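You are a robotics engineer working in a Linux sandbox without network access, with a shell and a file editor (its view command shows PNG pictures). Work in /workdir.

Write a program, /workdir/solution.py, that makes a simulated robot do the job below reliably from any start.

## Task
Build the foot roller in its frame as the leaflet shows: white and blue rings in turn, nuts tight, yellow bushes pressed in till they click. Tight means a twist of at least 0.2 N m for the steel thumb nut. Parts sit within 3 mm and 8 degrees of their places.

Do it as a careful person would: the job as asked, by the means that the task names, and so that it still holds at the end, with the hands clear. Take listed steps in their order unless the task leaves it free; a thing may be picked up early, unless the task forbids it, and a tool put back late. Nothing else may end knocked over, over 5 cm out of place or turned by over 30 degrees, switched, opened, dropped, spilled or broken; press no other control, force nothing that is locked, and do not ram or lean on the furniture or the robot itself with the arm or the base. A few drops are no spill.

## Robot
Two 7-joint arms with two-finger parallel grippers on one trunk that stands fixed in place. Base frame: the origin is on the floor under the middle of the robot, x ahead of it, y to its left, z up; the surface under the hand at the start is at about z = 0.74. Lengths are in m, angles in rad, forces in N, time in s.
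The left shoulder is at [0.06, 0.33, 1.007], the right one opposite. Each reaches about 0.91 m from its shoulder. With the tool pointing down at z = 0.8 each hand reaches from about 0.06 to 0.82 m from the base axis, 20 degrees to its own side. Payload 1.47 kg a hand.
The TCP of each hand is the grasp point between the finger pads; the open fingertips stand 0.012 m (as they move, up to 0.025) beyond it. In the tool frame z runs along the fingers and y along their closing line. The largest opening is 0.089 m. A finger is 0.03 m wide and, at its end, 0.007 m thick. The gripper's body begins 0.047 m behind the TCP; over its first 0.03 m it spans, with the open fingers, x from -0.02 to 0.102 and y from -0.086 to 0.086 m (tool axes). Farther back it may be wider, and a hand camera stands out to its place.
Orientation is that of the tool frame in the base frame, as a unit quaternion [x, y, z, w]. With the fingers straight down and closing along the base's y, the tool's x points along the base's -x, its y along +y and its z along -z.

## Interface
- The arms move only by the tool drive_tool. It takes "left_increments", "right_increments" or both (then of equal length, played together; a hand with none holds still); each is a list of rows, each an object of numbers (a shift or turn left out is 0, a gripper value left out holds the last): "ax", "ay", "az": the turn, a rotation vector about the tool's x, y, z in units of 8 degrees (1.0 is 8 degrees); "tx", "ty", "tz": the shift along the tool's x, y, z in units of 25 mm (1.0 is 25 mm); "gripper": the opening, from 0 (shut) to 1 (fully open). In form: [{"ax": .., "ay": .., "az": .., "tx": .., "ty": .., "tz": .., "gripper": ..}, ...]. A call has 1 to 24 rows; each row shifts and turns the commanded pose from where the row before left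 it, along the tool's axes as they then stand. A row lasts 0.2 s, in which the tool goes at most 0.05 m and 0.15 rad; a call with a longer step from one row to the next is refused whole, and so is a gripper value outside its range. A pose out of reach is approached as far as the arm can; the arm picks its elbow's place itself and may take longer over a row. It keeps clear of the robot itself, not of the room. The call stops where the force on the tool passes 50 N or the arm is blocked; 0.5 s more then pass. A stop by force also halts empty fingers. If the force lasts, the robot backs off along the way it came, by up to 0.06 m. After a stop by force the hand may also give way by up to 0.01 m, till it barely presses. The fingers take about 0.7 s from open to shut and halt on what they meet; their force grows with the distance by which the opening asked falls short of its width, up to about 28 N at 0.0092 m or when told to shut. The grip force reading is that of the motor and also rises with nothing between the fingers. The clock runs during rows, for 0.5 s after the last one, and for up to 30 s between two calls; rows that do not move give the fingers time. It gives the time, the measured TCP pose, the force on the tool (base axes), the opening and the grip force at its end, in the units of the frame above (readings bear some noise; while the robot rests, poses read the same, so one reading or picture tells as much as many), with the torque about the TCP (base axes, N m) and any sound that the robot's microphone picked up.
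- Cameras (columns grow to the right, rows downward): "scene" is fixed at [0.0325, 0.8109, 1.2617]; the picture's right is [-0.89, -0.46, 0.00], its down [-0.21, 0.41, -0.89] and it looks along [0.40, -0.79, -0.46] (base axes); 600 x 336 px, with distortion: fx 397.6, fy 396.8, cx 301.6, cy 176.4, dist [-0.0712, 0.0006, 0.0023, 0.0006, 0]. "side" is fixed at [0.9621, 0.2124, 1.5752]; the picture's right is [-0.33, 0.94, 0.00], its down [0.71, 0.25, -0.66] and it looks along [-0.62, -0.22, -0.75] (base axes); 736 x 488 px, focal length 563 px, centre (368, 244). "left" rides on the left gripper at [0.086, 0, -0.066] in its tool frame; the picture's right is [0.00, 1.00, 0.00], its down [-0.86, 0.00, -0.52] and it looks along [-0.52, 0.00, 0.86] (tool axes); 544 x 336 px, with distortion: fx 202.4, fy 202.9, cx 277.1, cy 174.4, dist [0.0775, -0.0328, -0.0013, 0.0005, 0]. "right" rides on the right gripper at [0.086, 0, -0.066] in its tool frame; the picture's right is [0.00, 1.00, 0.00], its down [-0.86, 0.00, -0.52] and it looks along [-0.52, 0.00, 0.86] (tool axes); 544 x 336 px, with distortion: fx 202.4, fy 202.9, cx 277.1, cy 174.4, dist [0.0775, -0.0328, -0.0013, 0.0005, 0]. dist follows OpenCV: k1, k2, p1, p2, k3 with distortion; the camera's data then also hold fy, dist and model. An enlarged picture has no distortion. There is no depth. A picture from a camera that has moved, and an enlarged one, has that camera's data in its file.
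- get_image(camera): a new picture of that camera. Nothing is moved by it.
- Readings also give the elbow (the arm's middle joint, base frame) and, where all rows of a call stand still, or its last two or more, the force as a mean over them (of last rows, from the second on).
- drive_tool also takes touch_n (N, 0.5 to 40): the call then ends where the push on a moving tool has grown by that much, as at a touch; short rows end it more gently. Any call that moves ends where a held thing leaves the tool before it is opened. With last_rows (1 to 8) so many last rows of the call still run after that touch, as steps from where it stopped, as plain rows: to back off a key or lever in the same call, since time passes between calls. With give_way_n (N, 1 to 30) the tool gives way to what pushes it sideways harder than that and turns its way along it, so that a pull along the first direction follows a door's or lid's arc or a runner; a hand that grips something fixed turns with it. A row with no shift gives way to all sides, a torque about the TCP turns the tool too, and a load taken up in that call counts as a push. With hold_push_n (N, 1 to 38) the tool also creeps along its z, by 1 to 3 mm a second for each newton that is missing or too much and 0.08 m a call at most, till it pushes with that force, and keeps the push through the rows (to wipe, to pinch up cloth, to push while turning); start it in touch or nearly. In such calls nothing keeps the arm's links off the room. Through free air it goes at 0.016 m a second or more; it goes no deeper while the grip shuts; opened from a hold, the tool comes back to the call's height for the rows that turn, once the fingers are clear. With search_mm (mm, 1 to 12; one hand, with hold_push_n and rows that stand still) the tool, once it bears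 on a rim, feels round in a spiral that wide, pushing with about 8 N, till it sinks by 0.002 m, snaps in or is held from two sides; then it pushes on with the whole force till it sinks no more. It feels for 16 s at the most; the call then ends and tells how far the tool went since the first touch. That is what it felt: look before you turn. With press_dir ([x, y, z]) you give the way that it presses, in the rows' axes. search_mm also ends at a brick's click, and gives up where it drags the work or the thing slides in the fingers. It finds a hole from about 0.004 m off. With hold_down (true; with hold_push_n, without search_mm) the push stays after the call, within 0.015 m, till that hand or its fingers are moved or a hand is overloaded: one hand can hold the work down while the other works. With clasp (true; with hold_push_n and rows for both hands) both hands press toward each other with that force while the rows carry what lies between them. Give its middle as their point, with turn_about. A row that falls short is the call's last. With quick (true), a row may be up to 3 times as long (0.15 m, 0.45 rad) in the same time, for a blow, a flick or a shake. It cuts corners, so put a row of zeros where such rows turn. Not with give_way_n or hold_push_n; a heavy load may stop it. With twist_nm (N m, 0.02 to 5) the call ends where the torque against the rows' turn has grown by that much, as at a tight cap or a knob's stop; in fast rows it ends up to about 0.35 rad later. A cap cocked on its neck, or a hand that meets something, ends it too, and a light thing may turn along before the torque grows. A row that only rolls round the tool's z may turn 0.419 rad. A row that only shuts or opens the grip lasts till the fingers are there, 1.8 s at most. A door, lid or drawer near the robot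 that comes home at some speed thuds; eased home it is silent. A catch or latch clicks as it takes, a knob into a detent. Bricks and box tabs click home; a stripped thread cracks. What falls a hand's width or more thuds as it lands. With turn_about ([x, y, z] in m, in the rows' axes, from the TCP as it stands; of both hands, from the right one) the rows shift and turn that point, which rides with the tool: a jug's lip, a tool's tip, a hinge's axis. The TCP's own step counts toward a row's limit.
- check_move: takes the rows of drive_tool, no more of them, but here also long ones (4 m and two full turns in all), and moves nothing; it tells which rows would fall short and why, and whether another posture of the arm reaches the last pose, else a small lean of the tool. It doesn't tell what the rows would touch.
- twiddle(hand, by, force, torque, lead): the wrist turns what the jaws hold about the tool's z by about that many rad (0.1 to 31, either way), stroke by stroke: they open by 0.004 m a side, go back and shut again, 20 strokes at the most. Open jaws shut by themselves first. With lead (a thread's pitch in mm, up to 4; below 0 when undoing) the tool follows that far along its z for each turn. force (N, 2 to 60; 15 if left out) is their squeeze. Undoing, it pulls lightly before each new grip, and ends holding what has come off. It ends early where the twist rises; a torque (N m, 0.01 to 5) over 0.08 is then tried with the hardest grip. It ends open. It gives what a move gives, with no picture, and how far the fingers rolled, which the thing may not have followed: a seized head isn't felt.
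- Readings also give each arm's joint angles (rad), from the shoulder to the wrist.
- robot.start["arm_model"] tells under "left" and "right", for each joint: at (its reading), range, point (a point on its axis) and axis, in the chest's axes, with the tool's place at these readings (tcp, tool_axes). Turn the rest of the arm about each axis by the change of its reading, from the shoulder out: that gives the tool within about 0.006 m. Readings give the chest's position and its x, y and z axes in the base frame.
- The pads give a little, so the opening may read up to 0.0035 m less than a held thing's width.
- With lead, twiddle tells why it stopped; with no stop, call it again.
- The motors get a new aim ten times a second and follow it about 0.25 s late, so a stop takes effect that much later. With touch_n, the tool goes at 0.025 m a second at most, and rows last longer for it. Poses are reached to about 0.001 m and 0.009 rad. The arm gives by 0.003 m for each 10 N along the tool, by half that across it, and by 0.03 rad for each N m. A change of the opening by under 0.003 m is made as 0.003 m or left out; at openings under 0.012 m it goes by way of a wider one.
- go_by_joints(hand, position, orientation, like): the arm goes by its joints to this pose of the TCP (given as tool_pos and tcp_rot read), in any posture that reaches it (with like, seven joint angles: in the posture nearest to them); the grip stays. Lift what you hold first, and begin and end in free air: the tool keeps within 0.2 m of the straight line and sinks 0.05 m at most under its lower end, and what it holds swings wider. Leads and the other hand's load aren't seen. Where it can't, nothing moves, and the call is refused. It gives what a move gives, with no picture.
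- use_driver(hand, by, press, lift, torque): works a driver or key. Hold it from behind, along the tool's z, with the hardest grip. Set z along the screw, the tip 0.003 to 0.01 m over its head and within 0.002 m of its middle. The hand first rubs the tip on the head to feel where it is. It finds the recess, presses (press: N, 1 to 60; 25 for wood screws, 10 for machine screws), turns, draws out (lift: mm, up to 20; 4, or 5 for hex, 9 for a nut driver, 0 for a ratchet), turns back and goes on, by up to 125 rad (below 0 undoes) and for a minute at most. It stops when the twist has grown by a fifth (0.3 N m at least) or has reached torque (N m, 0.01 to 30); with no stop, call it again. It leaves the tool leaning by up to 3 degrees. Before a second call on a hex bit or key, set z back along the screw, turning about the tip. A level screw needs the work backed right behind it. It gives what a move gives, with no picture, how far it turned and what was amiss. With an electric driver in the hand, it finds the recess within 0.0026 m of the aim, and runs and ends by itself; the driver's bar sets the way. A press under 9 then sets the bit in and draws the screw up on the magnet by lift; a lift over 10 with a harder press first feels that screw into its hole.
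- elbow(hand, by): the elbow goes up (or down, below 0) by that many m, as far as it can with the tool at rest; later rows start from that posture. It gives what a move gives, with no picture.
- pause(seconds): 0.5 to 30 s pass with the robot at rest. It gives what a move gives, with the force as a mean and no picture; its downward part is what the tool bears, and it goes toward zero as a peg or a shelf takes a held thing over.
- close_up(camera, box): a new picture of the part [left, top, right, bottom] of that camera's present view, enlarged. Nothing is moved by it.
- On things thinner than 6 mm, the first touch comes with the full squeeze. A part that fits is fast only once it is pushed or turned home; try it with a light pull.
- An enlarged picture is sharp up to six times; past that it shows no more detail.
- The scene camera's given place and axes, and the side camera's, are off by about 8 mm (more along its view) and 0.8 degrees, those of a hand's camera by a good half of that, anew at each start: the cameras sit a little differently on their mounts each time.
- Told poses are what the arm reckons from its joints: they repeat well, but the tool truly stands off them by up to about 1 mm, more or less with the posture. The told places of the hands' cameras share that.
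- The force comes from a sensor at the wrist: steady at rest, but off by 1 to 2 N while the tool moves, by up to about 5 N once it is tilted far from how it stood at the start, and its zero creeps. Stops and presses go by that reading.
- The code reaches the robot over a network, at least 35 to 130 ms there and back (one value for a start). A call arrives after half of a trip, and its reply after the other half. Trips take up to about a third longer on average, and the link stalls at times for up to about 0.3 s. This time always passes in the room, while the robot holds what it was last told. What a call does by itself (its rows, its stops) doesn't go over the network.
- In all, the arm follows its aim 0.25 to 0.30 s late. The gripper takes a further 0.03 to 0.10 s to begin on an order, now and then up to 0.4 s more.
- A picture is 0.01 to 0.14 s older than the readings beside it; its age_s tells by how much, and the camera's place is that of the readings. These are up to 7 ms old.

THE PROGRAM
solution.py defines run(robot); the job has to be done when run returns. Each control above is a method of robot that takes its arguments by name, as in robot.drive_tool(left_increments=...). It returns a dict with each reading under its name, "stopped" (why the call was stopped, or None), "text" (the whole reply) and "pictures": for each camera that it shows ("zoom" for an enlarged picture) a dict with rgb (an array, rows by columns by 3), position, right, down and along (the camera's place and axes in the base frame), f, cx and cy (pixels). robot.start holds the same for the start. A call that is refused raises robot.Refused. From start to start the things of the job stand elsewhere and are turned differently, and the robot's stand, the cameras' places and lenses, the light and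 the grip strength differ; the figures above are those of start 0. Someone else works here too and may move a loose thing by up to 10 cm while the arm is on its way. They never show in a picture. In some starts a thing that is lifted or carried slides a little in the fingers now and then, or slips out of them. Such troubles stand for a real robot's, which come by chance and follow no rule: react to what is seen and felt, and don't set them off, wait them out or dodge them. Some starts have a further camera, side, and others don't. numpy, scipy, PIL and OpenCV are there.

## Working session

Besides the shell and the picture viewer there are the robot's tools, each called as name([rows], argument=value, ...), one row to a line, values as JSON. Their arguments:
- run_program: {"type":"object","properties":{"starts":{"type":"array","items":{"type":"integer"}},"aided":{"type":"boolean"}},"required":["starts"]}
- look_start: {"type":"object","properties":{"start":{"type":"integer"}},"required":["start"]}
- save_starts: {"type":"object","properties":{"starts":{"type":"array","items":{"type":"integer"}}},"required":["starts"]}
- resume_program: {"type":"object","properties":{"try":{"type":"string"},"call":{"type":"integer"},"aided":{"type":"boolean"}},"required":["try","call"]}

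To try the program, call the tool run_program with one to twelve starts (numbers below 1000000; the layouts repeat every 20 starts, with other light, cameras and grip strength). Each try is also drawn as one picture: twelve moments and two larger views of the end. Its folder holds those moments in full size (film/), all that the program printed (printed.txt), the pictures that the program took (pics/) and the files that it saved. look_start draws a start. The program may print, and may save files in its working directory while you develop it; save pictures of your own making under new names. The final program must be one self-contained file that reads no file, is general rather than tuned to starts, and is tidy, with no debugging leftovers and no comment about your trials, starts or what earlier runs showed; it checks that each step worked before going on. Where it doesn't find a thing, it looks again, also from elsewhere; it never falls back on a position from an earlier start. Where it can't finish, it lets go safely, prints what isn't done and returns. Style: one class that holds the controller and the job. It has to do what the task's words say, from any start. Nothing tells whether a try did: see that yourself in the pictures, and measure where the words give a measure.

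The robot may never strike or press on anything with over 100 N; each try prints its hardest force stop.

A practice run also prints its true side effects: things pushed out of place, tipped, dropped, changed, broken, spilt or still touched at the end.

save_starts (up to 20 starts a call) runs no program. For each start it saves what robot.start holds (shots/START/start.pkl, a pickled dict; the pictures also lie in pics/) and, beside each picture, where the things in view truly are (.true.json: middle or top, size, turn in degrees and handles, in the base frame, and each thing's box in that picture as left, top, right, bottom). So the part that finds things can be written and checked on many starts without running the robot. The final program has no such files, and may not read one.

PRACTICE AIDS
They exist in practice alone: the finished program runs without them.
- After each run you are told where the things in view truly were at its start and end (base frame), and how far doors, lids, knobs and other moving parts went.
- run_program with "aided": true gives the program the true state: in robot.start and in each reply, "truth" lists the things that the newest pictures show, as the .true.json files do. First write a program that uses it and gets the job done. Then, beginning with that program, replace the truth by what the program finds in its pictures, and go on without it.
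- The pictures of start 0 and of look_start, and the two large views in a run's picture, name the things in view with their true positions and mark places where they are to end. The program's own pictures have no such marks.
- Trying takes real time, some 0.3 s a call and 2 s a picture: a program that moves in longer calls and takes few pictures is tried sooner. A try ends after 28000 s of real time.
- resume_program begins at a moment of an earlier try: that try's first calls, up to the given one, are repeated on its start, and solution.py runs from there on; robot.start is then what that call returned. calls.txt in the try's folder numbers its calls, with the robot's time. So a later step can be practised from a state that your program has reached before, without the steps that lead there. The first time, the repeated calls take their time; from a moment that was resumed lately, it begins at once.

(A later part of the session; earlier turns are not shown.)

```bash
cd /workdir && cat src/50_handle.py src/60_job.py dev/tail.py dev/mk.sh dev/lg.sh
```

```text
    # ------------------------------------------------------------------ taking and putting down

    def forget(self, thing):
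        self.things = [other for other in self.things if other is not thing]

    def search_bench(self, turn):
        for hand in sorted(SIDE, key=lambda hand: hand != self.hand):
            self.use(hand)
            self.survey(SURVEY + ((0.15, 0.25), (-0.15, 0.2)), turn)

    def locate(self, kind, near):
        """Finds a loose part of this kind, the nearest to a pose first, and measures it from close by."""
        for turn in (None, 0.0, 0.9, -0.9):
            if turn is not None:
                self.search_bench(turn)
            false, clutter = [], self.depth_in_clutter()

            def nearest(place):
                return min((thing for thing in self.things
                            if thing.kind is kind and not clutter[self.cell(thing.pose[:3, 3])]
                            and all(distance(thing.pose, other) > 20 * MM for other in false)),
                           key=lambda thing: distance(thing.pose, place), default=None)

            while (known := nearest(near)) is not None:
                aside = known.pose[1, 3] - self.frame[1, 3] / 2
                if SIDE[self.hand] * aside < -0.06:
                    self.use("left" if aside > 0 else "right")
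                self.look_from_over(known.pose[:3, 3])
                thing = nearest(known.pose)
                if thing is None or distance(thing.pose, known.pose) > 40 * MM:
                    continue
                spin = {PLATE.name: 8 * DEG, BUSH.name: 0}.get(kind.name, kind.period / 2)
                seen = self.sight(kind.outline, thing.pose, (8 * MM, 8 * MM, 0, 0, 0, spin), (0, 0, MM, 0, 0, 0))
                if seen.share > 0.5:
                    thing.pose, thing.score = seen.pose, 2.0
                    return thing
                false.append(thing.pose)
                self.forget(thing)
        raise RuntimeError(f"no {kind.name} was found")

    def take(self, thing, plan):
        """Looks once more from just above the part, grips it and lifts it."""
        kind, grip = thing.kind, self.grip_pose(thing.kind, plan.lean)
        self.use(plan.hand)
        self.travel(shifted(plan.place @ grip, (kind.height - kind.hold + 22 * MM) * UP), kind.width + SPARE_GAP, rest=2)
        spin = 0 if kind in (BUSH, SHAFT) else 3 * DEG
        seen = self.sight(kind.outline, plan.place, (4 * MM, 4 * MM, 0, 0, 0, spin), (0, 0, MM, 0, 0, 0))
        if seen.share < 0.45:
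            raise RuntimeError(f"the {kind.name} is no longer where it was")
        target = shifted(seen.pose @ grip, (plan.place[2, 3] - seen.pose[2, 3]) * UP)
        self.move(shifted(target, (kind.height - kind.hold + 6 * MM) * UP), rest=0)
        if self.feel(target, 6):
            raise RuntimeError(f"the fingers met something at the {kind.name}")
        self.grip(0)
        if abs(self.reading("finger_gap") - kind.width) > 4 * MM:
            raise RuntimeError(f"the fingers did not close on the {kind.name}")
        self.forget(thing)
        self.held = SimpleNamespace(kind=kind, pose=np.linalg.inv(grip))
        self.move(shifted(self.aim, 35 * MM * UP), speed=0.08)

    def check_held(self):
        """Measures how the part lies in the fingers now."""
        kind = self.held.kind
        if abs(self.reading("finger_gap") - kind.width) > 6 * MM:
            raise RuntimeError(f"the {kind.name} has left the fingers")
        spin = 0 if kind in (BUSH, SHAFT) else 0.05
        view = self.zoom(kind.outline, self.tool() @ self.held.pose, 9 * MM)
        for slack in ((2 * MM, MM, 2 * MM, 0, 0, 0), (10 * MM, MM, (36 if kind is SHAFT else 14) * MM, 0, 0.2, 0)):
            seen = self.fit(view, kind.outline, view.tool @ self.held.pose, slack, (0, 0, 0, 0.02, 0.05, spin), MM)
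            if seen.share > 0.55:
                self.held.pose = np.linalg.inv(view.tool) @ seen.pose
                return view
        raise RuntimeError(f"the {kind.name} does not lie in the fingers as it should")

    def let_go(self):
        """Opens the fingers a little and lifts the hand off the part."""
        self.grip(self.held.kind.width + SPARE_GAP)
        self.held = None
        self.move(self.raised(shifted(self.aim, 20 * MM * UP), self.aim[2, 3] + 0.08), rest=2)

    def bring(self, target):
        """Carries the part low over the bench as near to a high pose as there is bare mat, then up and over."""
        points = self.obstacles()
        spots, clear = self.bare_spots(points)
        to_go = np.hypot(*(spots - target[:3, 3])[:, :2].T)
        costs = to_go + 0.2 * np.linalg.norm(spots - self.aim[:3, 3], axis=1) - 1.5 * np.minimum(clear, 0.03)
        for spot in [spots[index] for index in np.argsort(costs) if to_go[index] < distance(self.aim, target)][:60]:
            low = shifted(target, np.array([*spot[:2], self.aim[2, 3]]) - target[:3, 3])
            if self.held.kind is not SHAFT and self.way_is_free(low, points):
                self.move(low, rest=0)
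                break
        self.travel(target, rest=2)

    def put_down(self, hand):
        """Puts the part on the mat, where a hand can take it."""
        kind, place = self.held.kind, self.free_place(hand)
        target = place @ np.linalg.inv(self.held.pose)
        over = shifted(target, 35 * MM * UP)
        if self.way_is_free(over, self.obstacles()):
            self.move(over)
        else:
            self.travel(over)
        self.feel(shifted(target, -3 * MM * UP), 3)
        self.let_go()
        self.things.append(SimpleNamespace(kind=kind, pose=place, score=0.8))
        return place

    def fetch(self, kind, seat):
        """Gets a part into a hand that can bring it to its seat, by way of a free place if need be."""
        near = self.frame
        for _ in range(3):
            thing = self.locate_shaft(seat) if kind is SHAFT else self.locate(kind, near)
            plan = self.plan_grip(thing, seat)
            self.take(thing, plan)
            if plan.direct:
                return
            near = self.put_down(max(SIDE, key=lambda hand: (self.seat_turn(hand, kind, seat) is not None, hand == self.hand)))
        raise RuntimeError(f"the {kind.name} could not be gripped upright")

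    def locate_shaft(self, seat):
        """Measures the shaft in the stand that is nearest to a seat."""
        for thing in sorted((thing for thing in self.things if thing.kind is SHAFT), key=lambda thing: distance(thing.pose, seat)):
            self.travel(self.drawn_in(hand_pose((*thing.pose[:2, 3], TRAVEL_Z), SIDE[self.hand] * np.pi / 2)), FULL_GAP, rest=2)
            seen = self.sight(shaft_outline, thing.pose, (8 * MM, 20 * MM, 0, 0, 0, 0), (0, 0, MM, 0, 0, 0))
            if seen.share > 0.5:
                thing.pose = seen.pose
                return thing
        raise RuntimeError("no shaft was found")

    # ------------------------------------------------------------------ the job

    def seat(self, y, top, yaw=np.pi / 2):
        """A part's place in the frame."""
        return upright((0, y, top), yaw)

    def height_over(self, seat):
        """How far the held part stands over its seat."""
        return (self.tool() @ self.held.pose)[2, 3] - seat[2, 3]

    def tool_for(self, seat, height=0.0):
        """The tool's pose that holds the part at a height over its seat."""
        return shifted(seat, height * UP) @ np.linalg.inv(self.held.pose)

    def line_up(self, seat, height):
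        """Brings the held part to a height over its seat, allowing for how it lies in the fingers."""
        self.bring(self.tool_for(seat, height))
        for _ in range(3):
            self.check_held()
            miss = np.linalg.inv(self.aim) @ self.tool_for(seat, height)
            self.move(self.tool_for(seat, height), rest=2)
            if np.linalg.norm(miss[:3, 3]) < 4 * MM and np.linalg.norm(turn_of(miss)) < 2 * DEG:
                return

    def confirm(self, kind, seat):
        """Checks in a picture that a part sits on its seat, and notes it as fitted."""
        spin = 0 if kind in (BUSH, SHAFT) else 2 * DEG if kind is PLATE else min(kind.period / 2, 10 * DEG)
        seen = self.sight(kind.outline, seat, (2 * MM, 2 * MM, 2 * MM, 0, 0, spin))
        if seen.share < 0.35:
            raise RuntimeError(f"the {kind.name} is not on its seat")
        self.fitted.append(SimpleNamespace(kind=kind, pose=np.linalg.inv(self.frame) @ seat))
        return seen.pose

    def add_shaft(self, side):
        place = self.seat(side * SHAFT_Y, SHAFT_TOP)
        self.use("left" if side > 0 else "right")
        self.fetch(SHAFT, self.frame @ place)
        seat = self.seat_turn(self.hand, SHAFT, self.frame @ place)
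        self.line_up(seat, 60 * MM)
        self.feel(self.tool_for(seat, -3 * MM), 6)
        if self.height_over(seat) > 2 * MM:
            raise RuntimeError("the shaft did not go into its bush")
        self.let_go()
        self.confirm(SHAFT, seat)

    def add_ring(self, kind, side, layer):
        top = COLLAR_TOP + (layer + 1) * kind.height
        place = self.seat(side * SHAFT_Y, top, 0)
        self.fetch(kind, self.frame @ place)
        seat = self.seat_turn(self.hand, kind, self.frame @ place)
        self.line_up(seat, SHAFT_TOP + 6 * MM + kind.height - top)
        goal = self.raised(self.tool_for(seat, -2 * MM), self.frame[2, 3] + STUD_TOP + 4 * MM - PALM)
        self.feel(goal, 8)
        if self.height_over(seat) + top - kind.height > 100 * MM:
            raise RuntimeError(f"the {kind.name} did not go onto the shaft")
        self.let_go()
        self.confirm(kind, seat)

    def add_plate(self):
        place = self.seat(0, PLATE_TOP, -np.pi / 2)
        self.fetch(PLATE, self.frame @ place)
        view = self.check_held()
        seat = self.frame @ place
        self.line_up(seat, STUD_TOP + 5 * MM + 6 * MM - PLATE_TOP)
        self.feel(self.tool_for(seat, -3 * MM), 10)
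        if self.height_over(seat) > 2 * MM:
            raise RuntimeError("the top plate did not go onto the posts")
        self.let_go()
        self.confirm(PLATE, seat)

    def add_nut(self, side):
        place = self.seat(side * POST_Y, PLATE_TOP + NUT.height)
        self.fetch(NUT, self.frame @ place)
        seat = self.seat_turn(self.hand, NUT, self.frame @ place)
        self.line_up(seat, STUD_TOP + 5 * MM - PLATE_TOP)
        self.feel(self.tool_for(seat, 0), 4)
        for _ in range(5):
            self.state = self.robot.twiddle(hand=self.hand, by=31, force=15, torque=0.35, lead=1.0)
            self.aim = self.tool()
            if self.height_over(seat) < 1 * MM:
                break
        self.let_go()
        self.confirm(NUT, seat)

    def add_bush(self, side):
        place = self.seat(side * SHAFT_Y, PLATE_TOP + 10 * MM)
        self.fetch(BUSH, self.frame @ place)
        seat = self.seat_turn(self.hand, BUSH, self.frame @ place)
        self.line_up(seat, SHAFT_TOP + 5 * MM + BUSH.height - place[2, 3])
        self.feel(self.tool_for(seat, -12 * MM), 30)
        self.let_go()
        self.confirm(BUSH, seat)

    def prepare(self):
        self.hand = "left"
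        self.aim = self.tool()
        self.use("right")
        guess = self.find_frame()
        for hand in ("right", "left"):
            self.use(hand)
            self.calibrate(guess)
            guess = self.frame
            self.survey(SURVEY)
        for end in (-1, 1):
            place = self.stand @ upright((0, end * STAND_PITCH, STORED_SHAFT_TOP), np.pi / 2)
            self.things.append(SimpleNamespace(kind=SHAFT, pose=place, score=2.0))

    def recover(self):
        self.aim = self.tool()
        if self.held and self.reading("finger_gap") > 5 * MM:
            raise ValueError("still held")
        self.held = None
        self.move(self.raised(self.aim, 0.97))
        self.travel(self.aim, gap=FULL_GAP)
        self.look_round()

    def attempt(self, step, *details):
        for _ in range(3):
            try:
                return step(*details)
            except RuntimeError as trouble:
                print(trouble)
                self.recover()
        raise ValueError("gave up")

    def build(self):
        self.prepare()
        for side in (1, -1):
            self.attempt(self.add_shaft, side)
        for layer in range(5):
            for side in (1, -1) if layer % 2 else (-1, 1):
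                self.attempt(self.add_ring, WHITE if (side > 0) == (layer % 2 == 0) else BLUE, side, layer)
        self.attempt(self.add_plate)
        for side in (1, -1):
            self.attempt(self.add_nut, side)
        for side in (1, -1):
            self.attempt(self.add_bush, side)
        self.park()


def run(robot):
    FootRoller(robot).build()


# ---- development logging (not part of the final program)
import pickle as _pk, traceback as _tb, os as _os
_LOG = open("log.txt", "w", buffering=1); _N = [0]
def _L(*a): print(*a, file=_LOG)
def _six(m): return np.round(np.r_[m[:3, 3] * 1000, turn_of(m) / DEG], 1).tolist()
def _extra(st):
    return " | ".join(x for x in st["text"].split("\n") if x.strip() and not x.startswith(("left_", "right_", "chest", "time", "left joints", "right joints")))
class _Spy:
    def __init__(s, r): s._r = r; s.start = r.start; s.Refused = r.Refused; s.n = 0; s.job = None
    def __getattr__(s, name):
        def call(**k):
            st = getattr(s._r, name)(**k); s.n += 1
            if name not in ("get_image", "close_up", "check_move"):
                h = s.job.hand; ex = _extra(st)
                opts = {a: b for a, b in k.items() if "incr" not in a}
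                rows = k.get(h + "_increments", [])
                _L(f"  #{s.n} {name[:5]} {h[0]} t{st['time']:.0f} r{len(rows)} {opts or ''} p{np.round(np.array(st[h + '_tool_pos']) * 1000, 1).tolist()} F{np.round(st[h + '_ft_force'], 1).tolist()} M{np.round(st[h + '_moment'], 2).tolist()} g{st[h + '_finger_gap'] * 1000:.1f} q{np.round(st[h + '_joint angles'], 1).tolist()} {ex}")
            return st
        return call
def _wrap(name, after=None):
    f = getattr(FootRoller, name)
    def g(self, *a, **k):
        if after is None: _L(name.upper(), [getattr(x, "name", x) for x in a if not isinstance(x, np.ndarray)], "call", self.robot.n)
        try: r = f(self, *a, **k)
        except RuntimeError as e:
            if after is None: _L("TROUBLE", name, e)
            raise
        if after: after(self, r, *a, **k)
        return r
    setattr(FootRoller, name, g)
def _fit(self, r, view, outline, guess, *a, **k):
    _N[0] += 1
    v = dict(vars(view)); v["rgb"] = cv2.imencode(".jpg", view.rgb, [cv2.IMWRITE_JPEG_QUALITY, 97])[1]
    import sys; who = [sys._getframe(i).f_code.co_name for i in (2, 3, 4)]; who = [w for w in who if w not in ("sight", "g", "<genexpr>", "<listcomp>")][0]
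    _pk.dump(dict(view=v, outline=outline.__name__, guess=guess, args=a, kw=k, pose=r.pose, share=r.share, who=who), open(f"fit{_N[0]:03d}.pkl", "wb"))
    _L(f" fit{_N[0]} {who} {outline.__name__[:-8]} {r.share:.2f} d{_six(np.linalg.inv(guess) @ r.pose)} at{np.round(r.pose[:3, 3] * 1000, 1).tolist()}")
_wrap("fit", _fit)
_wrap("plan_grip", lambda self, r, *a: _L(f" plan {r.hand} yaw{yaw_of(r.place) / DEG:.0f} lean{r.lean} room{r.room * 1000:.0f} direct {r.direct}"))
_wrap("calibrate", lambda self, r, *a: _L(" cal", self.hand, _six(self.mount_error[self.hand]), _six(self.frame)))
_wrap("look_round", lambda self, r: _L(" things", " ".join(f"{t.kind.name[:2]}{t.score * 100:.0f}({t.pose[0, 3] * 1000:.0f},{t.pose[1, 3] * 1000:.0f})" for t in self.things)))
for _n in [n for n in vars(FootRoller) if n.startswith("add_") or n in ("put_down", "search_bench", "recover", "stand_up")]: _wrap(_n)
def run(robot):
    spy = _Spy(robot); job = FootRoller(spy); spy.job = job
    try: job.build()
    except Exception: print(_tb.format_exc()[-200:]); _L(_tb.format_exc())
    print("calls", spy.n, "time", job.state["time"])
#!/bin/bash
cd /workdir; if [ "$1" = final ]; then cat src/*.py > solution.py; else cat src/*.py dev/tail.py > solution.py; fi; python3 -m py_compile solution.py && wc -l solution.py
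#!/bin/bash
# lg.sh run from-pattern nlines : compact log
f=$(ls -d /workdir/runs/$1*|head -1)/log.txt
grep -v '^  File\|^    \|^ things\|calibrate' $f | sed 's/ q\[[^]]*\]//; s/ drive//; s/; the commanded pose is now the measured one//; s/, /,/g' | cut -c1-${W:-190}
```

```bash
cd /workdir && W=330 dev/lg.sh 011_start5 | sed -n '/ADD_NUT/,$p'
```

```text
ADD_NUT [1] call 277
  #278 l t525 r20  p[328.9,521.1,1028.9] F[-0.2,0.0,-0.7] M[0.0,-0.03,0.0] g58.4 
  #279 r t528 r9  p[361.2,-301.0,939.7] F[-0.4,-0.6,0.3] M[0.08,-0.05,0.03] g88.8 
 fit74 locate nut 1.00 d[0.6,-0.6,0.0,0.0,0.0,-6.6] at[422.6,-298.6,755.0]
 plan right yaw-151 lean0 room30 direct True
  #282 r t533 r15  p[422.1,-298.5,802.2] F[0.0,0.1,-0.2] M[-0.02,0.01,0.0] g38.8 
 fit75 take nut 0.93 d[0.1,-0.0,-0.4,0.0,0.0,0.0] at[422.5,-298.7,754.6]
  #284 r t534 r1  p[422.4,-298.7,785.7] F[-0.4,0.3,0.1] M[-0.04,-0.05,0.01] g38.8 
  #285 r t536 r7 {'touch_n': 6} p[423.0,-298.5,768.5] F[-0.6,0.2,0.1] M[-0.04,-0.09,0.0] g38.8 
  #286 r t537 r1  p[422.7,-298.8,768.6] F[-0.1,0.2,0.2] M[-0.01,-0.06,0.0] g27.6 
  #287 r t538 r6  p[422.3,-298.8,803.7] F[-0.3,0.0,-0.9] M[0.01,-0.04,0.0] g27.6 
  #288 r t544 r22  p[455.8,126.4,925.7] F[-0.1,0.4,-0.5] M[-0.06,-0.02,0.0] g27.6 
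 fit76 check_held nut 0.97 d[-0.9,-0.4,-0.2,0.8,-0.2,-0.1] at[455.3,126.3,911.7]
  #290 r t546 r3  p[455.8,124.9,926.4] F[-0.4,0.1,-0.9] M[-0.01,-0.06,0.0] g27.6 
  #291 r t548 r8 {'touch_n': 4} p[455.4,125.3,909.5] F[-0.1,0.3,0.3] M[-0.02,-0.04,-0.01] g27.6 stopped in row 8 (right hand): the force on the tool changed by as much as was asked; the commanded pose now lies on the row's line,as far along as the tool got
  #292 twidd r t610 r0 {'hand': 'right','by': 31,'force': 15,'torque': 0.35,'lead': 1.0} p[455.9,125.3,906.0] F[-0.3,0.3,-0.6] M[-0.04,-0.05,0.0] g40.8 fingers rolled: 18.675 | strokes: 7
  #293 twidd r t670 r0 {'hand': 'right','by': 31,'force': 15,'torque': 0.35,'lead': 1.0} p[454.8,125.6,903.8] F[-0.2,0.0,-0.6] M[0.0,-0.04,0.0] g41.2 fingers rolled: 16.232 | strokes: 6
  #294 r t671 r1  p[454.8,125.6,903.9] F[-0.3,0.2,-0.4] M[-0.03,-0.04,0.0] g38.4 
  #295 r t673 r6  p[454.2,125.2,983.7] F[-0.4,0.1,-0.4] M[-0.02,-0.06,0.0] g38.4 
 fit77 confirm nut 0.96 d[0.1,-0.1,-0.6,0.0,0.0,-3.6] at[454.1,125.7,889.7]
ADD_NUT [-1] call 296
  #297 r t678 r20  p[578.9,-276.6,939.6] F[-0.8,-0.6,-0.6] M[0.09,-0.14,0.02] g88.8 
 fit78 locate nut 1.00 d[-0.4,0.5,-0.2,0.0,0.0,-6.2] at[637.6,-271.5,754.8]
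 plan right yaw-168 lean0 room25 direct True
  #300 r t683 r14  p[638.3,-271.4,801.3] F[0.0,0.2,-0.3] M[-0.03,0.01,0.0] g39.2 
 fit79 take nut 0.99 d[0.6,-0.1,-0.7,0.0,0.0,0.0] at[637.0,-271.6,754.1]
  #302 r t684 r1  p[636.9,-271.0,785.7] F[-0.4,0.2,-0.2] M[-0.04,-0.06,0.0] g39.2 
  #303 r t686 r7 {'touch_n': 6} p[636.8,-271.8,768.4] F[-0.1,0.2,-0.1] M[-0.02,-0.02,0.0] g39.2 
  #304 r t687 r1  p[636.8,-271.8,768.4] F[-0.3,0.3,-0.4] M[0.0,-0.06,0.0] g27.2 
  #305 r t688 r6  p[636.7,-272.1,803.8] F[-0.2,0.4,-1.1] M[-0.06,-0.02,0.0] g27.2 
  #306 r t694 r24  p[453.6,-27.0,928.3] F[-0.2,0.1,-1.1] M[-0.02,-0.03,0.01] g27.2 
  #307 r t695 r2  p[454.2,-26.7,927.8] F[-0.1,0.4,-1.0] M[-0.05,-0.01,0.0] g27.2 
 fit80 check_held nut 0.98 d[-1.8,-0.5,-0.1,1.3,-0.0,0.1] at[453.6,-25.9,914.2]
  #309 r t697 r3  p[455.2,-28.6,927.6] F[-0.6,0.4,-0.6] M[-0.05,-0.08,0.0] g27.2 
  #310 r t699 r8 {'touch_n': 4} p[455.3,-27.6,909.1] F[0.1,0.6,0.3] M[-0.01,0.01,0.0] g27.2 stopped in row 7 (right hand): the force on the tool changed by as much as was asked; the commanded pose now lies on the row's line,as far along as the tool got
  #311 twidd r t762 r0 {'hand': 'right','by': 31,'force': 15,'torque': 0.35,'lead': 1.0} p[455.9,-26.2,906.2] F[0.3,0.1,-0.4] M[-0.01,0.03,0.0] g40.8 fingers rolled: 19.373 | strokes: 7
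  #312 twidd r t821 r0 {'hand': 'right','by': 31,'force': 15,'torque': 0.35,'lead': 1.0} p[455.0,-25.8,904.6] F[-0.3,0.6,-0.4] M[-0.08,-0.05,0.01] g41.2 fingers rolled: 15.708 | strokes: 6
  #313 r t822 r1  p[455.0,-25.8,904.6] F[-0.4,0.6,-0.4] M[-0.09,-0.06,0.0] g38.0 
  #314 r t824 r6  p[454.8,-26.0,985.2] F[-0.6,0.3,-0.2] M[-0.03,-0.09,0.0] g38.0 
 fit81 confirm nut 0.96 d[0.5,-0.1,-0.3,0.0,0.0,8.3] at[454.1,-26.7,890.0]
ADD_BUSH [1] call 315
  #316 r t830 r24  p[330.1,-519.7,1031.0] F[-0.1,0.8,-0.3] M[-0.09,-0.03,0.01] g38.0 
  #317 l t833 r13  p[332.9,142.2,939.5] F[-0.6,0.3,-0.9] M[-0.08,-0.12,0.02] g88.8 
 fit82 locate bush 0.88 d[-0.3,-5.0,-0.5,0.0,0.0,0.0] at[381.7,103.0,755.5]
 plan left yaw-0 lean-0.3 room13 direct False
  #320 l t842 r24  p[371.2,103.0,928.0] F[-0.8,-0.1,-0.8] M[0.01,-0.15,0.02] g36.8 
  #321 l t844 r7  p[371.9,102.4,803.5] F[-0.5,-0.2,-0.8] M[0.02,-0.1,0.03] g36.8 
 fit83 take bush 1.00 d[0.2,0.6,-0.7,0.0,0.0,0.0] at[381.8,103.6,754.8]
  #323 l t845 r1  p[371.6,103.7,786.9] F[-0.4,-0.3,-0.8] M[0.04,-0.1,0.03] g36.8 
  #324 l t846 r6 {'touch_n': 6} p[372.2,103.6,771.8] F[-0.7,-0.2,-0.9] M[0.02,-0.14,0.02] g36.8 
  #325 l t848 r1  p[372.1,103.7,771.7] F[-0.7,0.0,-0.8] M[-0.01,-0.14,0.02] g24.8 
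  #326 l t849 r6  p[371.7,103.6,807.0] F[-0.4,0.0,-0.9] M[-0.01,-0.1,0.02] g24.8 
PUT_DOWN ['left'] call 326
  #327 l t852 r11  p[349.8,179.3,806.5] F[-0.6,-0.6,-1.1] M[0.12,-0.11,0.01] g24.8 
  #328 l t855 r12 {'touch_n': 3} p[350.6,179.0,771.5] F[-0.9,-0.8,-0.5] M[0.12,-0.11,0.02] g24.8 stopped in row 12 (left hand): the force on the tool changed by as much as was asked; the commanded pose now lies on the row's line,as far along as the tool got
  #329 l t856 r1  p[350.6,179.0,771.5] F[-0.7,-0.8,-0.9] M[0.14,-0.12,0.01] g36.4 
  #330 l t858 r6  p[350.1,179.6,851.8] F[-0.6,-0.5,-1.0] M[0.1,-0.12,0.0] g36.4 
  #331 l t863 r22  p[331.0,199.8,939.9] F[-0.6,0.2,-1.1] M[-0.06,-0.13,0.02] g88.8 
 fit84 locate bush 0.91 d[-0.3,-0.7,-0.3,0.0,0.0,0.0] at[355.7,187.3,755.7]
 plan left yaw105 lean0 room25 direct True
  #334 l t869 r18  p[355.5,187.8,802.6] F[-0.6,0.0,-0.9] M[-0.01,-0.09,0.03] g37.2 
 fit85 take bush 0.99 d[-0.4,0.1,-0.8,0.0,0.0,-0.0] at[355.6,186.9,754.8]
  #336 l t870 r1  p[355.5,187.5,786.5] F[-0.4,0.1,-0.6] M[-0.03,-0.06,0.03] g37.2 
  #337 l t872 r6 {'touch_n': 6} p[355.4,187.0,771.3] F[-0.2,0.1,-0.6] M[-0.03,-0.02,0.03] g37.2 
  #338 l t873 r1  p[355.4,186.9,771.3] F[-0.2,0.2,-0.5] M[-0.04,-0.02,0.02] g24.8 
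  #339 l t875 r6  p[355.6,187.1,806.5] F[-0.1,0.0,-0.7] M[-0.01,-0.02,0.02] g24.8 
  #340 l t877 r4  p[355.7,172.0,806.7] F[-0.3,0.1,-0.6] M[-0.03,-0.05,0.02] g24.8 
  #341 l t880 r15  p[454.8,80.1,927.2] F[-0.5,0.0,-0.8] M[-0.02,-0.08,0.03] g24.8 
 fit86 check_held bush 0.87 d[0.5,0.5,-0.6,-0.1,-0.4,0.0] at[455.0,80.2,910.4]
  #343 l t882 r3  p[454.7,79.8,927.3] F[-0.1,-0.1,-0.8] M[0.0,-0.02,0.02] g24.8 
  #344 l t885 r12 {'touch_n': 30} p[455.1,78.6,900.7] F[-4.6,5.6,21.4] M[0.1,0.09,0.02] g24.8 
  #345 l t887 r1  p[455.0,78.8,901.0] F[-0.3,0.0,-0.5] M[-0.02,-0.05,0.02] g36.8 
  #346 l t888 r6  p[455.1,78.6,969.0] F[-0.3,0.2,-1.0] M[-0.04,-0.05,0.02] g36.8 
TROUBLE add_bush the left arm did not arrive: out of reach
RECOVER [] call 346
  #347 l t890 r2  p[455.2,78.3,969.7] F[-0.4,-0.1,-1.0] M[0.01,-0.05,0.02] g36.8 
  #348 l t891 r2  p[455.2,78.4,969.7] F[-0.4,-0.1,-1.0] M[-0.01,-0.06,0.02] g88.8 
ADD_BUSH [1] call 349
  #350 l t894 r9  p[231.9,84.1,940.4] F[-0.4,0.4,-0.9] M[-0.11,-0.09,0.03] g88.8 
 fit87 locate bush 1.00 d[-1.1,0.9,-0.3,0.0,0.0,0.0] at[258.9,44.9,755.7]
 plan left yaw90 lean0 room14 direct True
  #353 l t899 r16  p[258.7,45.6,802.7] F[-0.3,0.0,-0.5] M[-0.02,-0.04,0.03] g36.8 
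 fit88 take bush 0.99 d[0.2,0.1,-1.0,0.0,0.0,0.0] at[258.8,45.1,754.7]
  #355 l t900 r1  p[259.4,45.2,786.4] F[-0.4,-0.2,-0.7] M[0.02,-0.06,0.03] g36.8 
  #356 l t902 r6 {'touch_n': 6} p[258.3,44.9,771.6] F[-0.3,-0.3,-0.3] M[0.03,-0.05,0.03] g36.8 
  #357 l t903 r1  p[258.2,44.9,771.6] F[-0.4,-0.3,-0.4] M[0.04,-0.05,0.03] g24.8 
  #358 l t904 r6  p[258.5,45.2,806.5] F[-0.2,0.0,-0.6] M[-0.02,-0.03,0.02] g24.8 
  #359 l t908 r7  p[356.2,171.8,807.4] F[-0.2,0.1,-0.8] M[-0.04,-0.03,0.03] g24.8 
  #360 l t912 r15  p[454.0,80.2,927.0] F[-0.1,0.0,-0.9] M[-0.01,-0.02,0.04] g24.8 
 fit89 check_held bush 0.93 d[1.0,0.5,-0.4,0.1,-0.7,0.0] at[453.9,80.9,910.3]
  #362 l t913 r3  p[455.2,79.6,927.0] F[-0.3,-0.2,-0.7] M[0.0,-0.04,0.03] g24.8 
  #363 l t916 r12 {'touch_n': 30} p[454.9,78.6,909.9] F[-0.6,-0.5,0.3] M[-0.01,-0.03,0.03] g24.4 heard: snap | stopped in row 12 (left hand): the force on the tool changed by as much as was asked; the commanded pose now lies on the row's line,as far along as the tool got
  #364 l t917 r1  p[455.0,79.1,909.9] F[-0.2,0.0,-0.6] M[-0.02,-0.04,0.03] g37.2 
  #365 l t919 r6  p[455.3,78.5,989.1] F[-0.3,0.2,-0.5] M[-0.05,-0.04,0.02] g37.2 
 fit90 confirm bush 0.55 d[-0.8,-0.4,0.4,0.0,0.0,-0.0] at[455.1,79.2,884.0]
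ADD_BUSH [-1] call 366
SEARCH_BENCH [0.0] call 366
  #367 l t922 r13  p[400.8,174.5,1050.3] F[-0.7,-0.1,-1.3] M[-0.03,-0.18,0.05] g88.4 
  #369 l t926 r10  p[396.8,415.2,1050.5] F[-1.4,-0.6,-0.9] M[0.09,-0.25,0.04] g88.4 
  #371 l t929 r8  p[545.0,302.6,1049.7] F[-1.3,-0.4,-0.9] M[0.04,-0.22,0.05] g88.4 
  #373 l t932 r9  p[345.2,237.5,1050.3] F[-1.0,-0.1,-1.2] M[-0.03,-0.21,0.05] g88.4 
  #375 l t935 r10  p[329.1,520.3,1029.9] F[-0.2,0.0,-0.5] M[-0.01,-0.04,0.03] g88.4 
  #376 r t939 r15  p[405.3,-84.9,1049.5] F[-0.7,-1.1,-0.6] M[0.17,-0.14,0.03] g88.8 
  #378 r t942 r10  p[393.7,-331.0,1050.0] F[-1.4,-0.4,-0.4] M[0.06,-0.22,0.03] g88.8 
  #380 r t945 r8  p[546.7,-214.1,1050.2] F[-0.7,-0.8,-0.5] M[0.11,-0.13,0.04] g88.8 
  #382 r t948 r10  p[301.3,-152.3,1050.1] F[-0.9,-0.4,-0.5] M[0.07,-0.15,-0.02] g88.8 
SEARCH_BENCH [0.9] call 383
  #384 r t952 r10  p[405.0,-85.3,1050.3] F[-0.2,-0.5,-0.7] M[0.11,-0.03,-0.01] g88.8 
  #386 r t955 r10  p[394.6,-330.3,1050.0] F[-0.5,-0.5,-0.7] M[0.1,-0.1,0.0] g88.8 
  #388 r t958 r8  p[545.9,-213.8,1050.4] F[-0.4,-0.8,-0.4] M[0.12,-0.07,0.0] g88.8 
  #390 r t961 r10  p[301.5,-152.5,1050.3] F[0.3,-0.5,-0.7] M[0.12,0.04,0.03] g88.8 
  #392 r t965 r12  p[330.8,-520.2,1029.9] F[-0.4,0.5,-0.6] M[-0.07,-0.07,0.0] g88.8 
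  #393 l t968 r13  p[399.8,174.8,1050.4] F[-1.1,-1.0,-1.1] M[0.16,-0.22,0.04] g88.4 
  #395 l t972 r10  p[396.7,415.5,1049.8] F[-0.9,-1.7,-1.2] M[0.29,-0.15,0.02] g88.4 
  #397 l t975 r8  p[545.3,303.1,1050.2] F[-1.0,-1.4,-1.3] M[0.24,-0.19,0.03] g88.4 
  #399 l t978 r9  p[345.0,237.6,1049.7] F[-0.9,-1.0,-1.3] M[0.17,-0.19,0.04] g88.4 
SEARCH_BENCH [-0.9] call 400
  #401 l t983 r18  p[399.9,174.7,1049.9] F[-0.6,0.6,-1.2] M[-0.17,-0.1,0.05] g88.4 
  #403 l t987 r10  p[396.6,415.6,1050.6] F[-0.5,-0.1,-1.1] M[-0.05,-0.13,0.04] g88.4 
  #405 l t990 r8  p[545.2,302.6,1050.2] F[-0.5,0.4,-0.9] M[-0.11,-0.1,0.03] g88.4 
  #407 l t993 r9  p[344.7,237.6,1049.9] F[-0.5,0.5,-0.9] M[-0.14,-0.1,0.05] g88.4 
  #409 l t996 r10  p[329.9,520.9,1030.0] F[-0.5,-0.3,-0.5] M[0.04,-0.06,0.02] g88.4 
  #410 r t1000 r15  p[405.6,-84.8,1049.8] F[-1.8,0.0,-0.5] M[-0.01,-0.29,0.03] g88.8 
  #412 r t1004 r10  p[394.0,-330.3,1050.0] F[-1.1,1.2,0.0] M[-0.15,-0.16,0.01] g88.8 
  #414 r t1006 r8  p[545.8,-213.3,1051.1] F[-1.8,-0.3,-0.2] M[0.03,-0.27,0.08] g88.8 
  #416 r t1009 r10  p[301.4,-153.1,1048.1] F[-1.2,-0.5,-0.1] M[0.07,-0.18,0.05] g88.8 
TROUBLE add_bush no yellow bush was found
RECOVER [] call 417
  #418 r t1011 r2  p[301.6,-153.1,1048.2] F[-1.4,-0.5,0.0] M[0.07,-0.2,0.06] g88.8 
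  #419 r t1012 r2  p[301.6,-153.1,1048.2] F[-1.1,-0.7,-0.1] M[0.09,-0.17,0.06] g88.8 
ADD_BUSH [-1] call 420
SEARCH_BENCH [0.0] call 420
  #421 r t1015 r10  p[405.6,-84.0,1050.6] F[-0.7,-0.9,-0.8] M[0.15,-0.15,0.02] g88.8 
  #423 r t1019 r10  p[393.7,-330.1,1050.3] F[-1.0,-0.5,-0.5] M[0.06,-0.17,0.02] g88.8 
  #425 r t1022 r8  p[545.6,-213.9,1049.5] F[-1.1,-0.9,0.5] M[0.11,-0.14,0.05] g88.8 
  #427 r t1025 r10  p[300.4,-152.0,1049.8] F[-0.3,-1.1,-0.9] M[0.18,-0.09,0.05] g88.8 
  #429 r t1028 r12  p[329.9,-519.6,1028.6] F[-0.4,0.3,-0.2] M[-0.03,-0.07,0.01] g88.8 
  #430 l t1031 r12  p[399.2,174.6,1049.3] F[-0.8,-0.1,-1.2] M[-0.02,-0.18,0.05] g88.4 
  #432 l t1034 r10  p[396.9,415.3,1050.2] F[-0.9,-1.1,-1.3] M[0.17,-0.21,0.07] g88.4 
  #434 l t1038 r8  p[544.6,302.3,1049.1] F[-0.8,-0.5,-1.4] M[0.06,-0.2,0.06] g88.4 
  #436 l t1040 r9  p[345.0,237.0,1049.7] F[-0.8,-0.4,-1.0] M[0.03,-0.18,0.06] g88.4 
SEARCH_BENCH [0.9] call 437
  #438 l t1044 r9  p[400.0,174.5,1050.2] F[-1.2,-1.3,-1.1] M[0.2,-0.22,0.06] g88.4 
  #440 l t1047 r10  p[395.7,415.7,1049.6] F[-1.0,-2.0,-0.6] M[0.29,-0.14,0.01] g88.4 
  #442 l t1050 r8  p[544.6,303.4,1050.6] F[-1.1,-1.7,-1.0] M[0.27,-0.18,0.04] g88.4 
  #444 l t1054 r9  p[345.1,237.1,1049.5] F[-0.9,-1.3,-1.0] M[0.21,-0.17,0.05] g88.4 
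  #446 l t1058 r13  p[329.5,519.8,1029.3] F[-0.2,-0.2,-0.5] M[0.02,-0.03,0.03] g88.4 
  #447 r t1061 r15  p[404.0,-84.8,1049.9] F[-0.3,-0.9,-0.4] M[0.14,-0.05,-0.01] g88.8 
  #449 r t1065 r10  p[393.5,-329.9,1049.7] F[-0.5,-0.6,-0.4] M[0.1,-0.08,0.01] g88.8 
  #451 r t1067 r8  p[546.1,-214.3,1049.6] F[-0.8,-0.8,-0.9] M[0.15,-0.14,-0.02] g88.8 
  #453 r t1071 r10  p[301.2,-152.8,1050.6] F[-0.3,-0.6,-0.6] M[0.12,-0.05,-0.01] g88.8 
SEARCH_BENCH [-0.9] call 454
  #455 r t1076 r17  p[405.2,-84.3,1050.2] F[-1.3,-0.5,-0.1] M[0.06,-0.2,0.06] g88.8 
  #457 r t1079 r10  p[394.0,-330.5,1049.0] F[-1.2,0.5,-0.1] M[-0.07,-0.17,0.04] g88.8 
  #459 r t1082 r8  p[546.0,-213.8,1049.3] F[-1.5,-0.1,-0.4] M[-0.02,-0.23,0.06] g88.8 
  #461 r t1085 r10  p[301.7,-153.0,1050.7] F[-1.0,-0.6,-0.2] M[0.07,-0.16,0.06] g88.8 
  #463 r t1089 r12  p[329.9,-520.2,1028.3] F[-0.1,0.8,-0.1] M[-0.12,-0.02,0.01] g88.8 
  #464 l t1092 r12  p[399.2,174.7,1049.0] F[-0.5,0.4,-0.8] M[-0.12,-0.07,0.05] g88.4 
  #466 l t1095 r10  p[395.2,415.5,1049.2] F[-1.1,-0.2,-1.0] M[-0.01,-0.19,0.08] g88.4 
  #468 l t1098 r8  p[545.3,303.4,1050.3] F[-0.8,0.2,-1.0] M[-0.07,-0.13,0.06] g88.4 
  #470 l t1102 r9  p[344.8,237.3,1049.6] F[-0.8,0.3,-1.0] M[-0.11,-0.11,0.07] g88.4 
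TROUBLE add_bush no yellow bush was found
RECOVER [] call 471
  #472 l t1103 r2  p[345.0,237.3,1049.6] F[-0.8,0.4,-1.0] M[-0.11,-0.12,0.07] g88.4 
  #473 l t1104 r2  p[345.0,237.3,1049.6] F[-0.8,0.3,-1.0] M[-0.1,-0.12,0.07] g88.4 
ADD_BUSH [-1] call 474
SEARCH_BENCH [0.0] call 474
  #475 l t1107 r9  p[399.5,173.9,1049.7] F[-1.1,-0.3,-1.2] M[0.01,-0.22,0.07] g88.4 
  #477 l t1111 r10  p[397.8,415.2,1049.7] F[-1.3,-1.2,-1.0] M[0.18,-0.23,0.09] g88.4 
  #479 l t1114 r8  p[545.7,302.7,1049.6] F[-1.3,-0.7,-1.2] M[0.09,-0.24,0.08] g88.4 
  #481 l t1117 r9  p[345.0,237.3,1050.1] F[-1.4,-0.4,-0.9] M[0.03,-0.23,0.08] g88.4 
  #483 l t1120 r10  p[330.1,519.7,1029.8] F[-0.4,-0.9,-0.7] M[0.12,-0.04,0.02] g88.4 
  #484 r t1124 r15  p[403.2,-84.6,1050.3] F[-1.1,-1.1,-0.8] M[0.18,-0.19,0.02] g88.8 
  #486 r t1127 r10  p[394.3,-330.6,1050.7] F[-1.1,-0.7,-0.2] M[0.1,-0.17,0.05] g88.8 
  #488 r t1130 r8  p[545.8,-213.9,1050.3] F[-1.2,-1.1,-0.4] M[0.15,-0.2,0.05] g88.8 
  #490 r t1133 r10  p[301.0,-152.9,1050.3] F[-0.6,-1.0,-0.7] M[0.17,-0.12,0.03] g88.8 
SEARCH_BENCH [0.9] call 491
  #492 r t1136 r10  p[405.2,-84.5,1050.0] F[0.2,-0.5,-0.7] M[0.12,0.02,0.02] g88.8 
  #494 r t1140 r10  p[394.5,-330.7,1050.3] F[-0.6,-0.4,-0.2] M[0.06,-0.09,0.0] g88.8 
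  #496 r t1142 r8  p[546.4,-213.7,1049.6] F[-0.1,0.0,-0.3] M[0.02,-0.03,0.0] g88.8 
  #498 r t1146 r10  p[301.8,-152.5,1049.8] F[0.3,-0.3,-0.9] M[0.11,0.03,0.03] g88.8 
  #500 r t1150 r12  p[330.6,-519.5,1029.6] F[-0.3,0.5,-0.4] M[-0.07,-0.06,0.01] g88.8 
  #501 l t1153 r13  p[399.5,174.6,1049.4] F[-1.3,-1.0,-1.3] M[0.17,-0.25,0.05] g88.4 
  #503 l t1156 r10  p[395.8,415.4,1050.3] F[-1.2,-1.7,-1.2] M[0.31,-0.2,-0.01] g88.4 
  #505 l t1159 r8  p[543.8,303.2,1049.9] F[-1.5,-1.7,-1.1] M[0.28,-0.25,0.02] g88.4 
  #507 l t1162 r9  p[344.8,237.7,1050.0] F[-1.1,-1.5,-1.2] M[0.26,-0.21,0.07] g88.4 
SEARCH_BENCH [-0.9] call 508
  #509 l t1168 r18  p[399.6,174.7,1049.8] F[-0.8,0.3,-1.3] M[-0.14,-0.12,0.07] g88.4 
  #511 l t1171 r10  p[395.9,416.0,1050.1] F[-1.0,-0.2,-1.2] M[-0.02,-0.19,0.08] g88.4 
  #513 l t1174 r8  p[544.8,302.5,1050.2] F[-0.9,0.0,-1.3] M[-0.07,-0.16,0.08] g88.4 
  #515 l t1177 r9  p[345.1,237.6,1050.6] F[-0.8,0.3,-1.1] M[-0.11,-0.13,0.07] g88.4 
  #517 l t1181 r10  p[329.6,520.1,1029.5] F[-0.2,-0.6,-1.1] M[0.09,-0.03,0.03] g88.4 
  #518 r t1184 r15  p[405.9,-84.5,1051.2] F[-1.4,-0.4,0.0] M[0.06,-0.19,0.06] g88.8 
  #520 r t1188 r10  p[394.0,-330.2,1050.2] F[-1.5,0.5,-0.1] M[-0.06,-0.22,0.06] g88.8 
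  #522 r t1190 r8  p[546.4,-214.0,1050.3] F[-1.3,-0.3,-0.2] M[0.03,-0.19,0.06] g88.8 
  #524 r t1194 r10  p[301.4,-152.6,1050.0] F[-1.3,-0.1,-0.1] M[0.02,-0.19,0.03] g88.8 
TROUBLE add_bush no yellow bush was found
RECOVER [] call 525
  #526 r t1195 r2  p[301.7,-152.5,1050.1] F[-1.3,-0.2,-0.3] M[0.02,-0.2,0.04] g88.8 
  #527 r t1196 r2  p[301.6,-152.5,1050.0] F[-1.0,-0.4,-0.5] M[0.05,-0.18,0.04] g88.8 
Traceback (most recent call last):
ValueError: gave up
```

View /workdir/start0/pics/000_side.png

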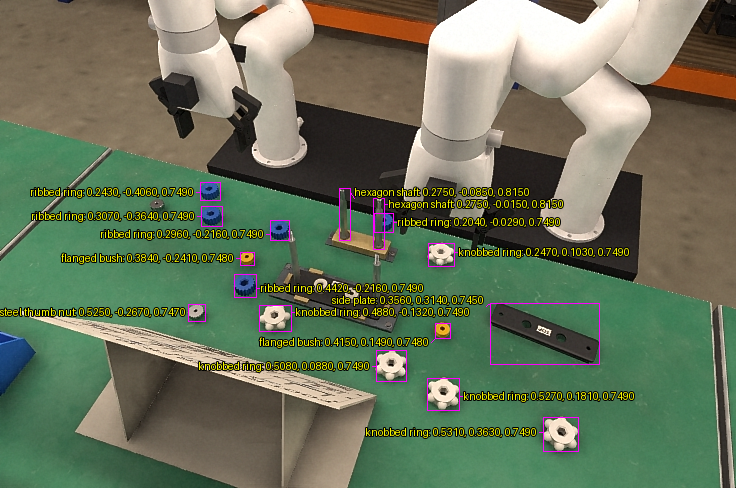

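```bash
cd /workdir && cat > solution.py <<'EOF'
import numpy as np
def ex(st): return " | ".join(x for x in st["text"].split("\n") if x.strip() and not x.startswith(("left_", "right_", "chest", "left joints", "right joints")))
def run(robot):
    for i in range(3):
        st = robot.twiddle(hand="right", by=31, force=15, torque=0.35, lead=1.0)
        print(np.round(st["right_tool_pos"],4), st["right_moment"], st["right_ft_force"], st["stopped"], ex(st), [k for k in st if not k.startswith(("left_","right_"))])
EOF
sed -n 290,295p runs/011_start5/calls.txt | cut -c1-150
```

```text
290 545.6 s drive_tool
291 547.7 s drive_tool
292 609.7 s twiddle
293 669.8 s twiddle
294 671.1 s drive_tool
295 672.9 s drive_tool
```

resume_program(try="011_start5", call=293)

```text
start 5: the program ran to its end; ended at 790 s after 3 calls; force stops 0; side effects: none; picture: runs/012_start5/film.png
truly, at the start (base frame, m): hexagon shaft middle [0.325, 0.085, 0.815], turned -90.0 degrees; knobbed ring middle [0.545, 0.284, 0.749], turned -124.0 degrees; ribbed ring middle [0.413, -0.221, 0.749], turned -120.0 degrees; knobbed ring middle [0.538, 0.112, 0.749], turned 128.0 degrees; ribbed ring middle [0.559, -0.074, 0.749], turned 171.0 degrees; knobbed ring middle [0.581, 0.418, 0.749], turned 112.0 degrees; hexagon shaft middle [0.325, 0.015, 0.815], turned -90.0 degrees; ribbed ring middle [0.296, -0.212, 0.749], turned -142.0 degrees; knobbed ring middle [0.303, -0.094, 0.749], turned -120.0 degrees; ribbed ring middle [0.339, -0.348, 0.749], turned -162.0 degrees; knobbed ring middle [0.424, 0.22, 0.749], turned 120.0 degrees; ribbed ring middle [0.524, -0.453, 0.749], turned -23.0 degrees; side plate middle [0.338, 0.355, 0.745], turned -85.0 degrees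; flanged bush middle [0.259, 0.045, 0.748], turned 113.0 degrees; steel thumb nut middle [0.423, -0.298, 0.747], turned -108.0 degrees; flanged bush middle [0.382, 0.104, 0.748], turned -177.0 degrees
truly, at the end (base frame, m): hexagon shaft middle [0.455, 0.08, 0.823], turned -90.0 degrees; knobbed ring middle [0.455, 0.02, 0.835], turned 179.0 degrees; ribbed ring middle [0.455, 0.08, 0.799], turned -120.0 degrees; knobbed ring middle [0.455, 0.081, 0.781], turned 58.0 degrees; ribbed ring middle [0.455, 0.02, 0.781], turned 180.0 degrees; knobbed ring middle [0.455, 0.08, 0.853], turned 59.0 degrees; hexagon shaft middle [0.455, 0.02, 0.823], turned -90.0 degrees; ribbed ring middle [0.455, 0.02, 0.817], turned -120.0 degrees; knobbed ring middle [0.455, 0.08, 0.817], turned -120.0 degrees; ribbed ring middle [0.455, 0.08, 0.835], turned -121.0 degrees; knobbed ring middle [0.455, 0.02, 0.799], turned 180.0 degrees; ribbed ring middle [0.455, 0.02, 0.853], turned -1.0 degrees; side plate middle [0.455, 0.051, 0.869], turned 89.0 degrees; flanged bush middle [0.259, 0.045, 0.748], turned 113.0 degrees; steel thumb nut middle [0.455, 0.126, 0.882], turned -77.0 degrees; flanged bush middle [0.382, 0.104, 0.748], turned -177.0 degrees
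[0.4557 0.1264 0.9032] [0.04, -0.07, 0.0] [-0.5, -0.2, -0.2] the twist at the wrist rose to the torque asked for time: 705.2 | fingers rolled: 3.194 | strokes: 4 | stopped: the twist at the wrist rose to the torque asked for ['stopped', 'text', 'time', 'chest position', 'chest axes', 'fingers rolled', 'strokes', 'pictures']
[0.4542 0.1272 0.901 ] [-0.03, -0.09, 0.0] [-0.6, 0.2, -0.4] the twist at the wrist rose to the torque asked for time: 747.0 | fingers rolled: 3.7 | strokes: 5 | stopped: the twist at the wrist rose to the torque asked for ['stopped', 'text', 'time', 'chest position', 'chest axes', 'fingers rolled', 'strokes', 'pictures']
[0.4538 0.1264 0.9001] [-0.05, -0.03, 0.0] [-0.1, 0.4, -0.6] the twist at the wrist rose to the torque asked for time: 790.4 | fingers rolled: 8.936 | strokes: 5 | stopped: the twist at the wrist rose to the torque asked for ['stopped', 'text', 'time', 'chest position', 'chest axes', 'fingers rolled', 'strokes', 'pictures']
```

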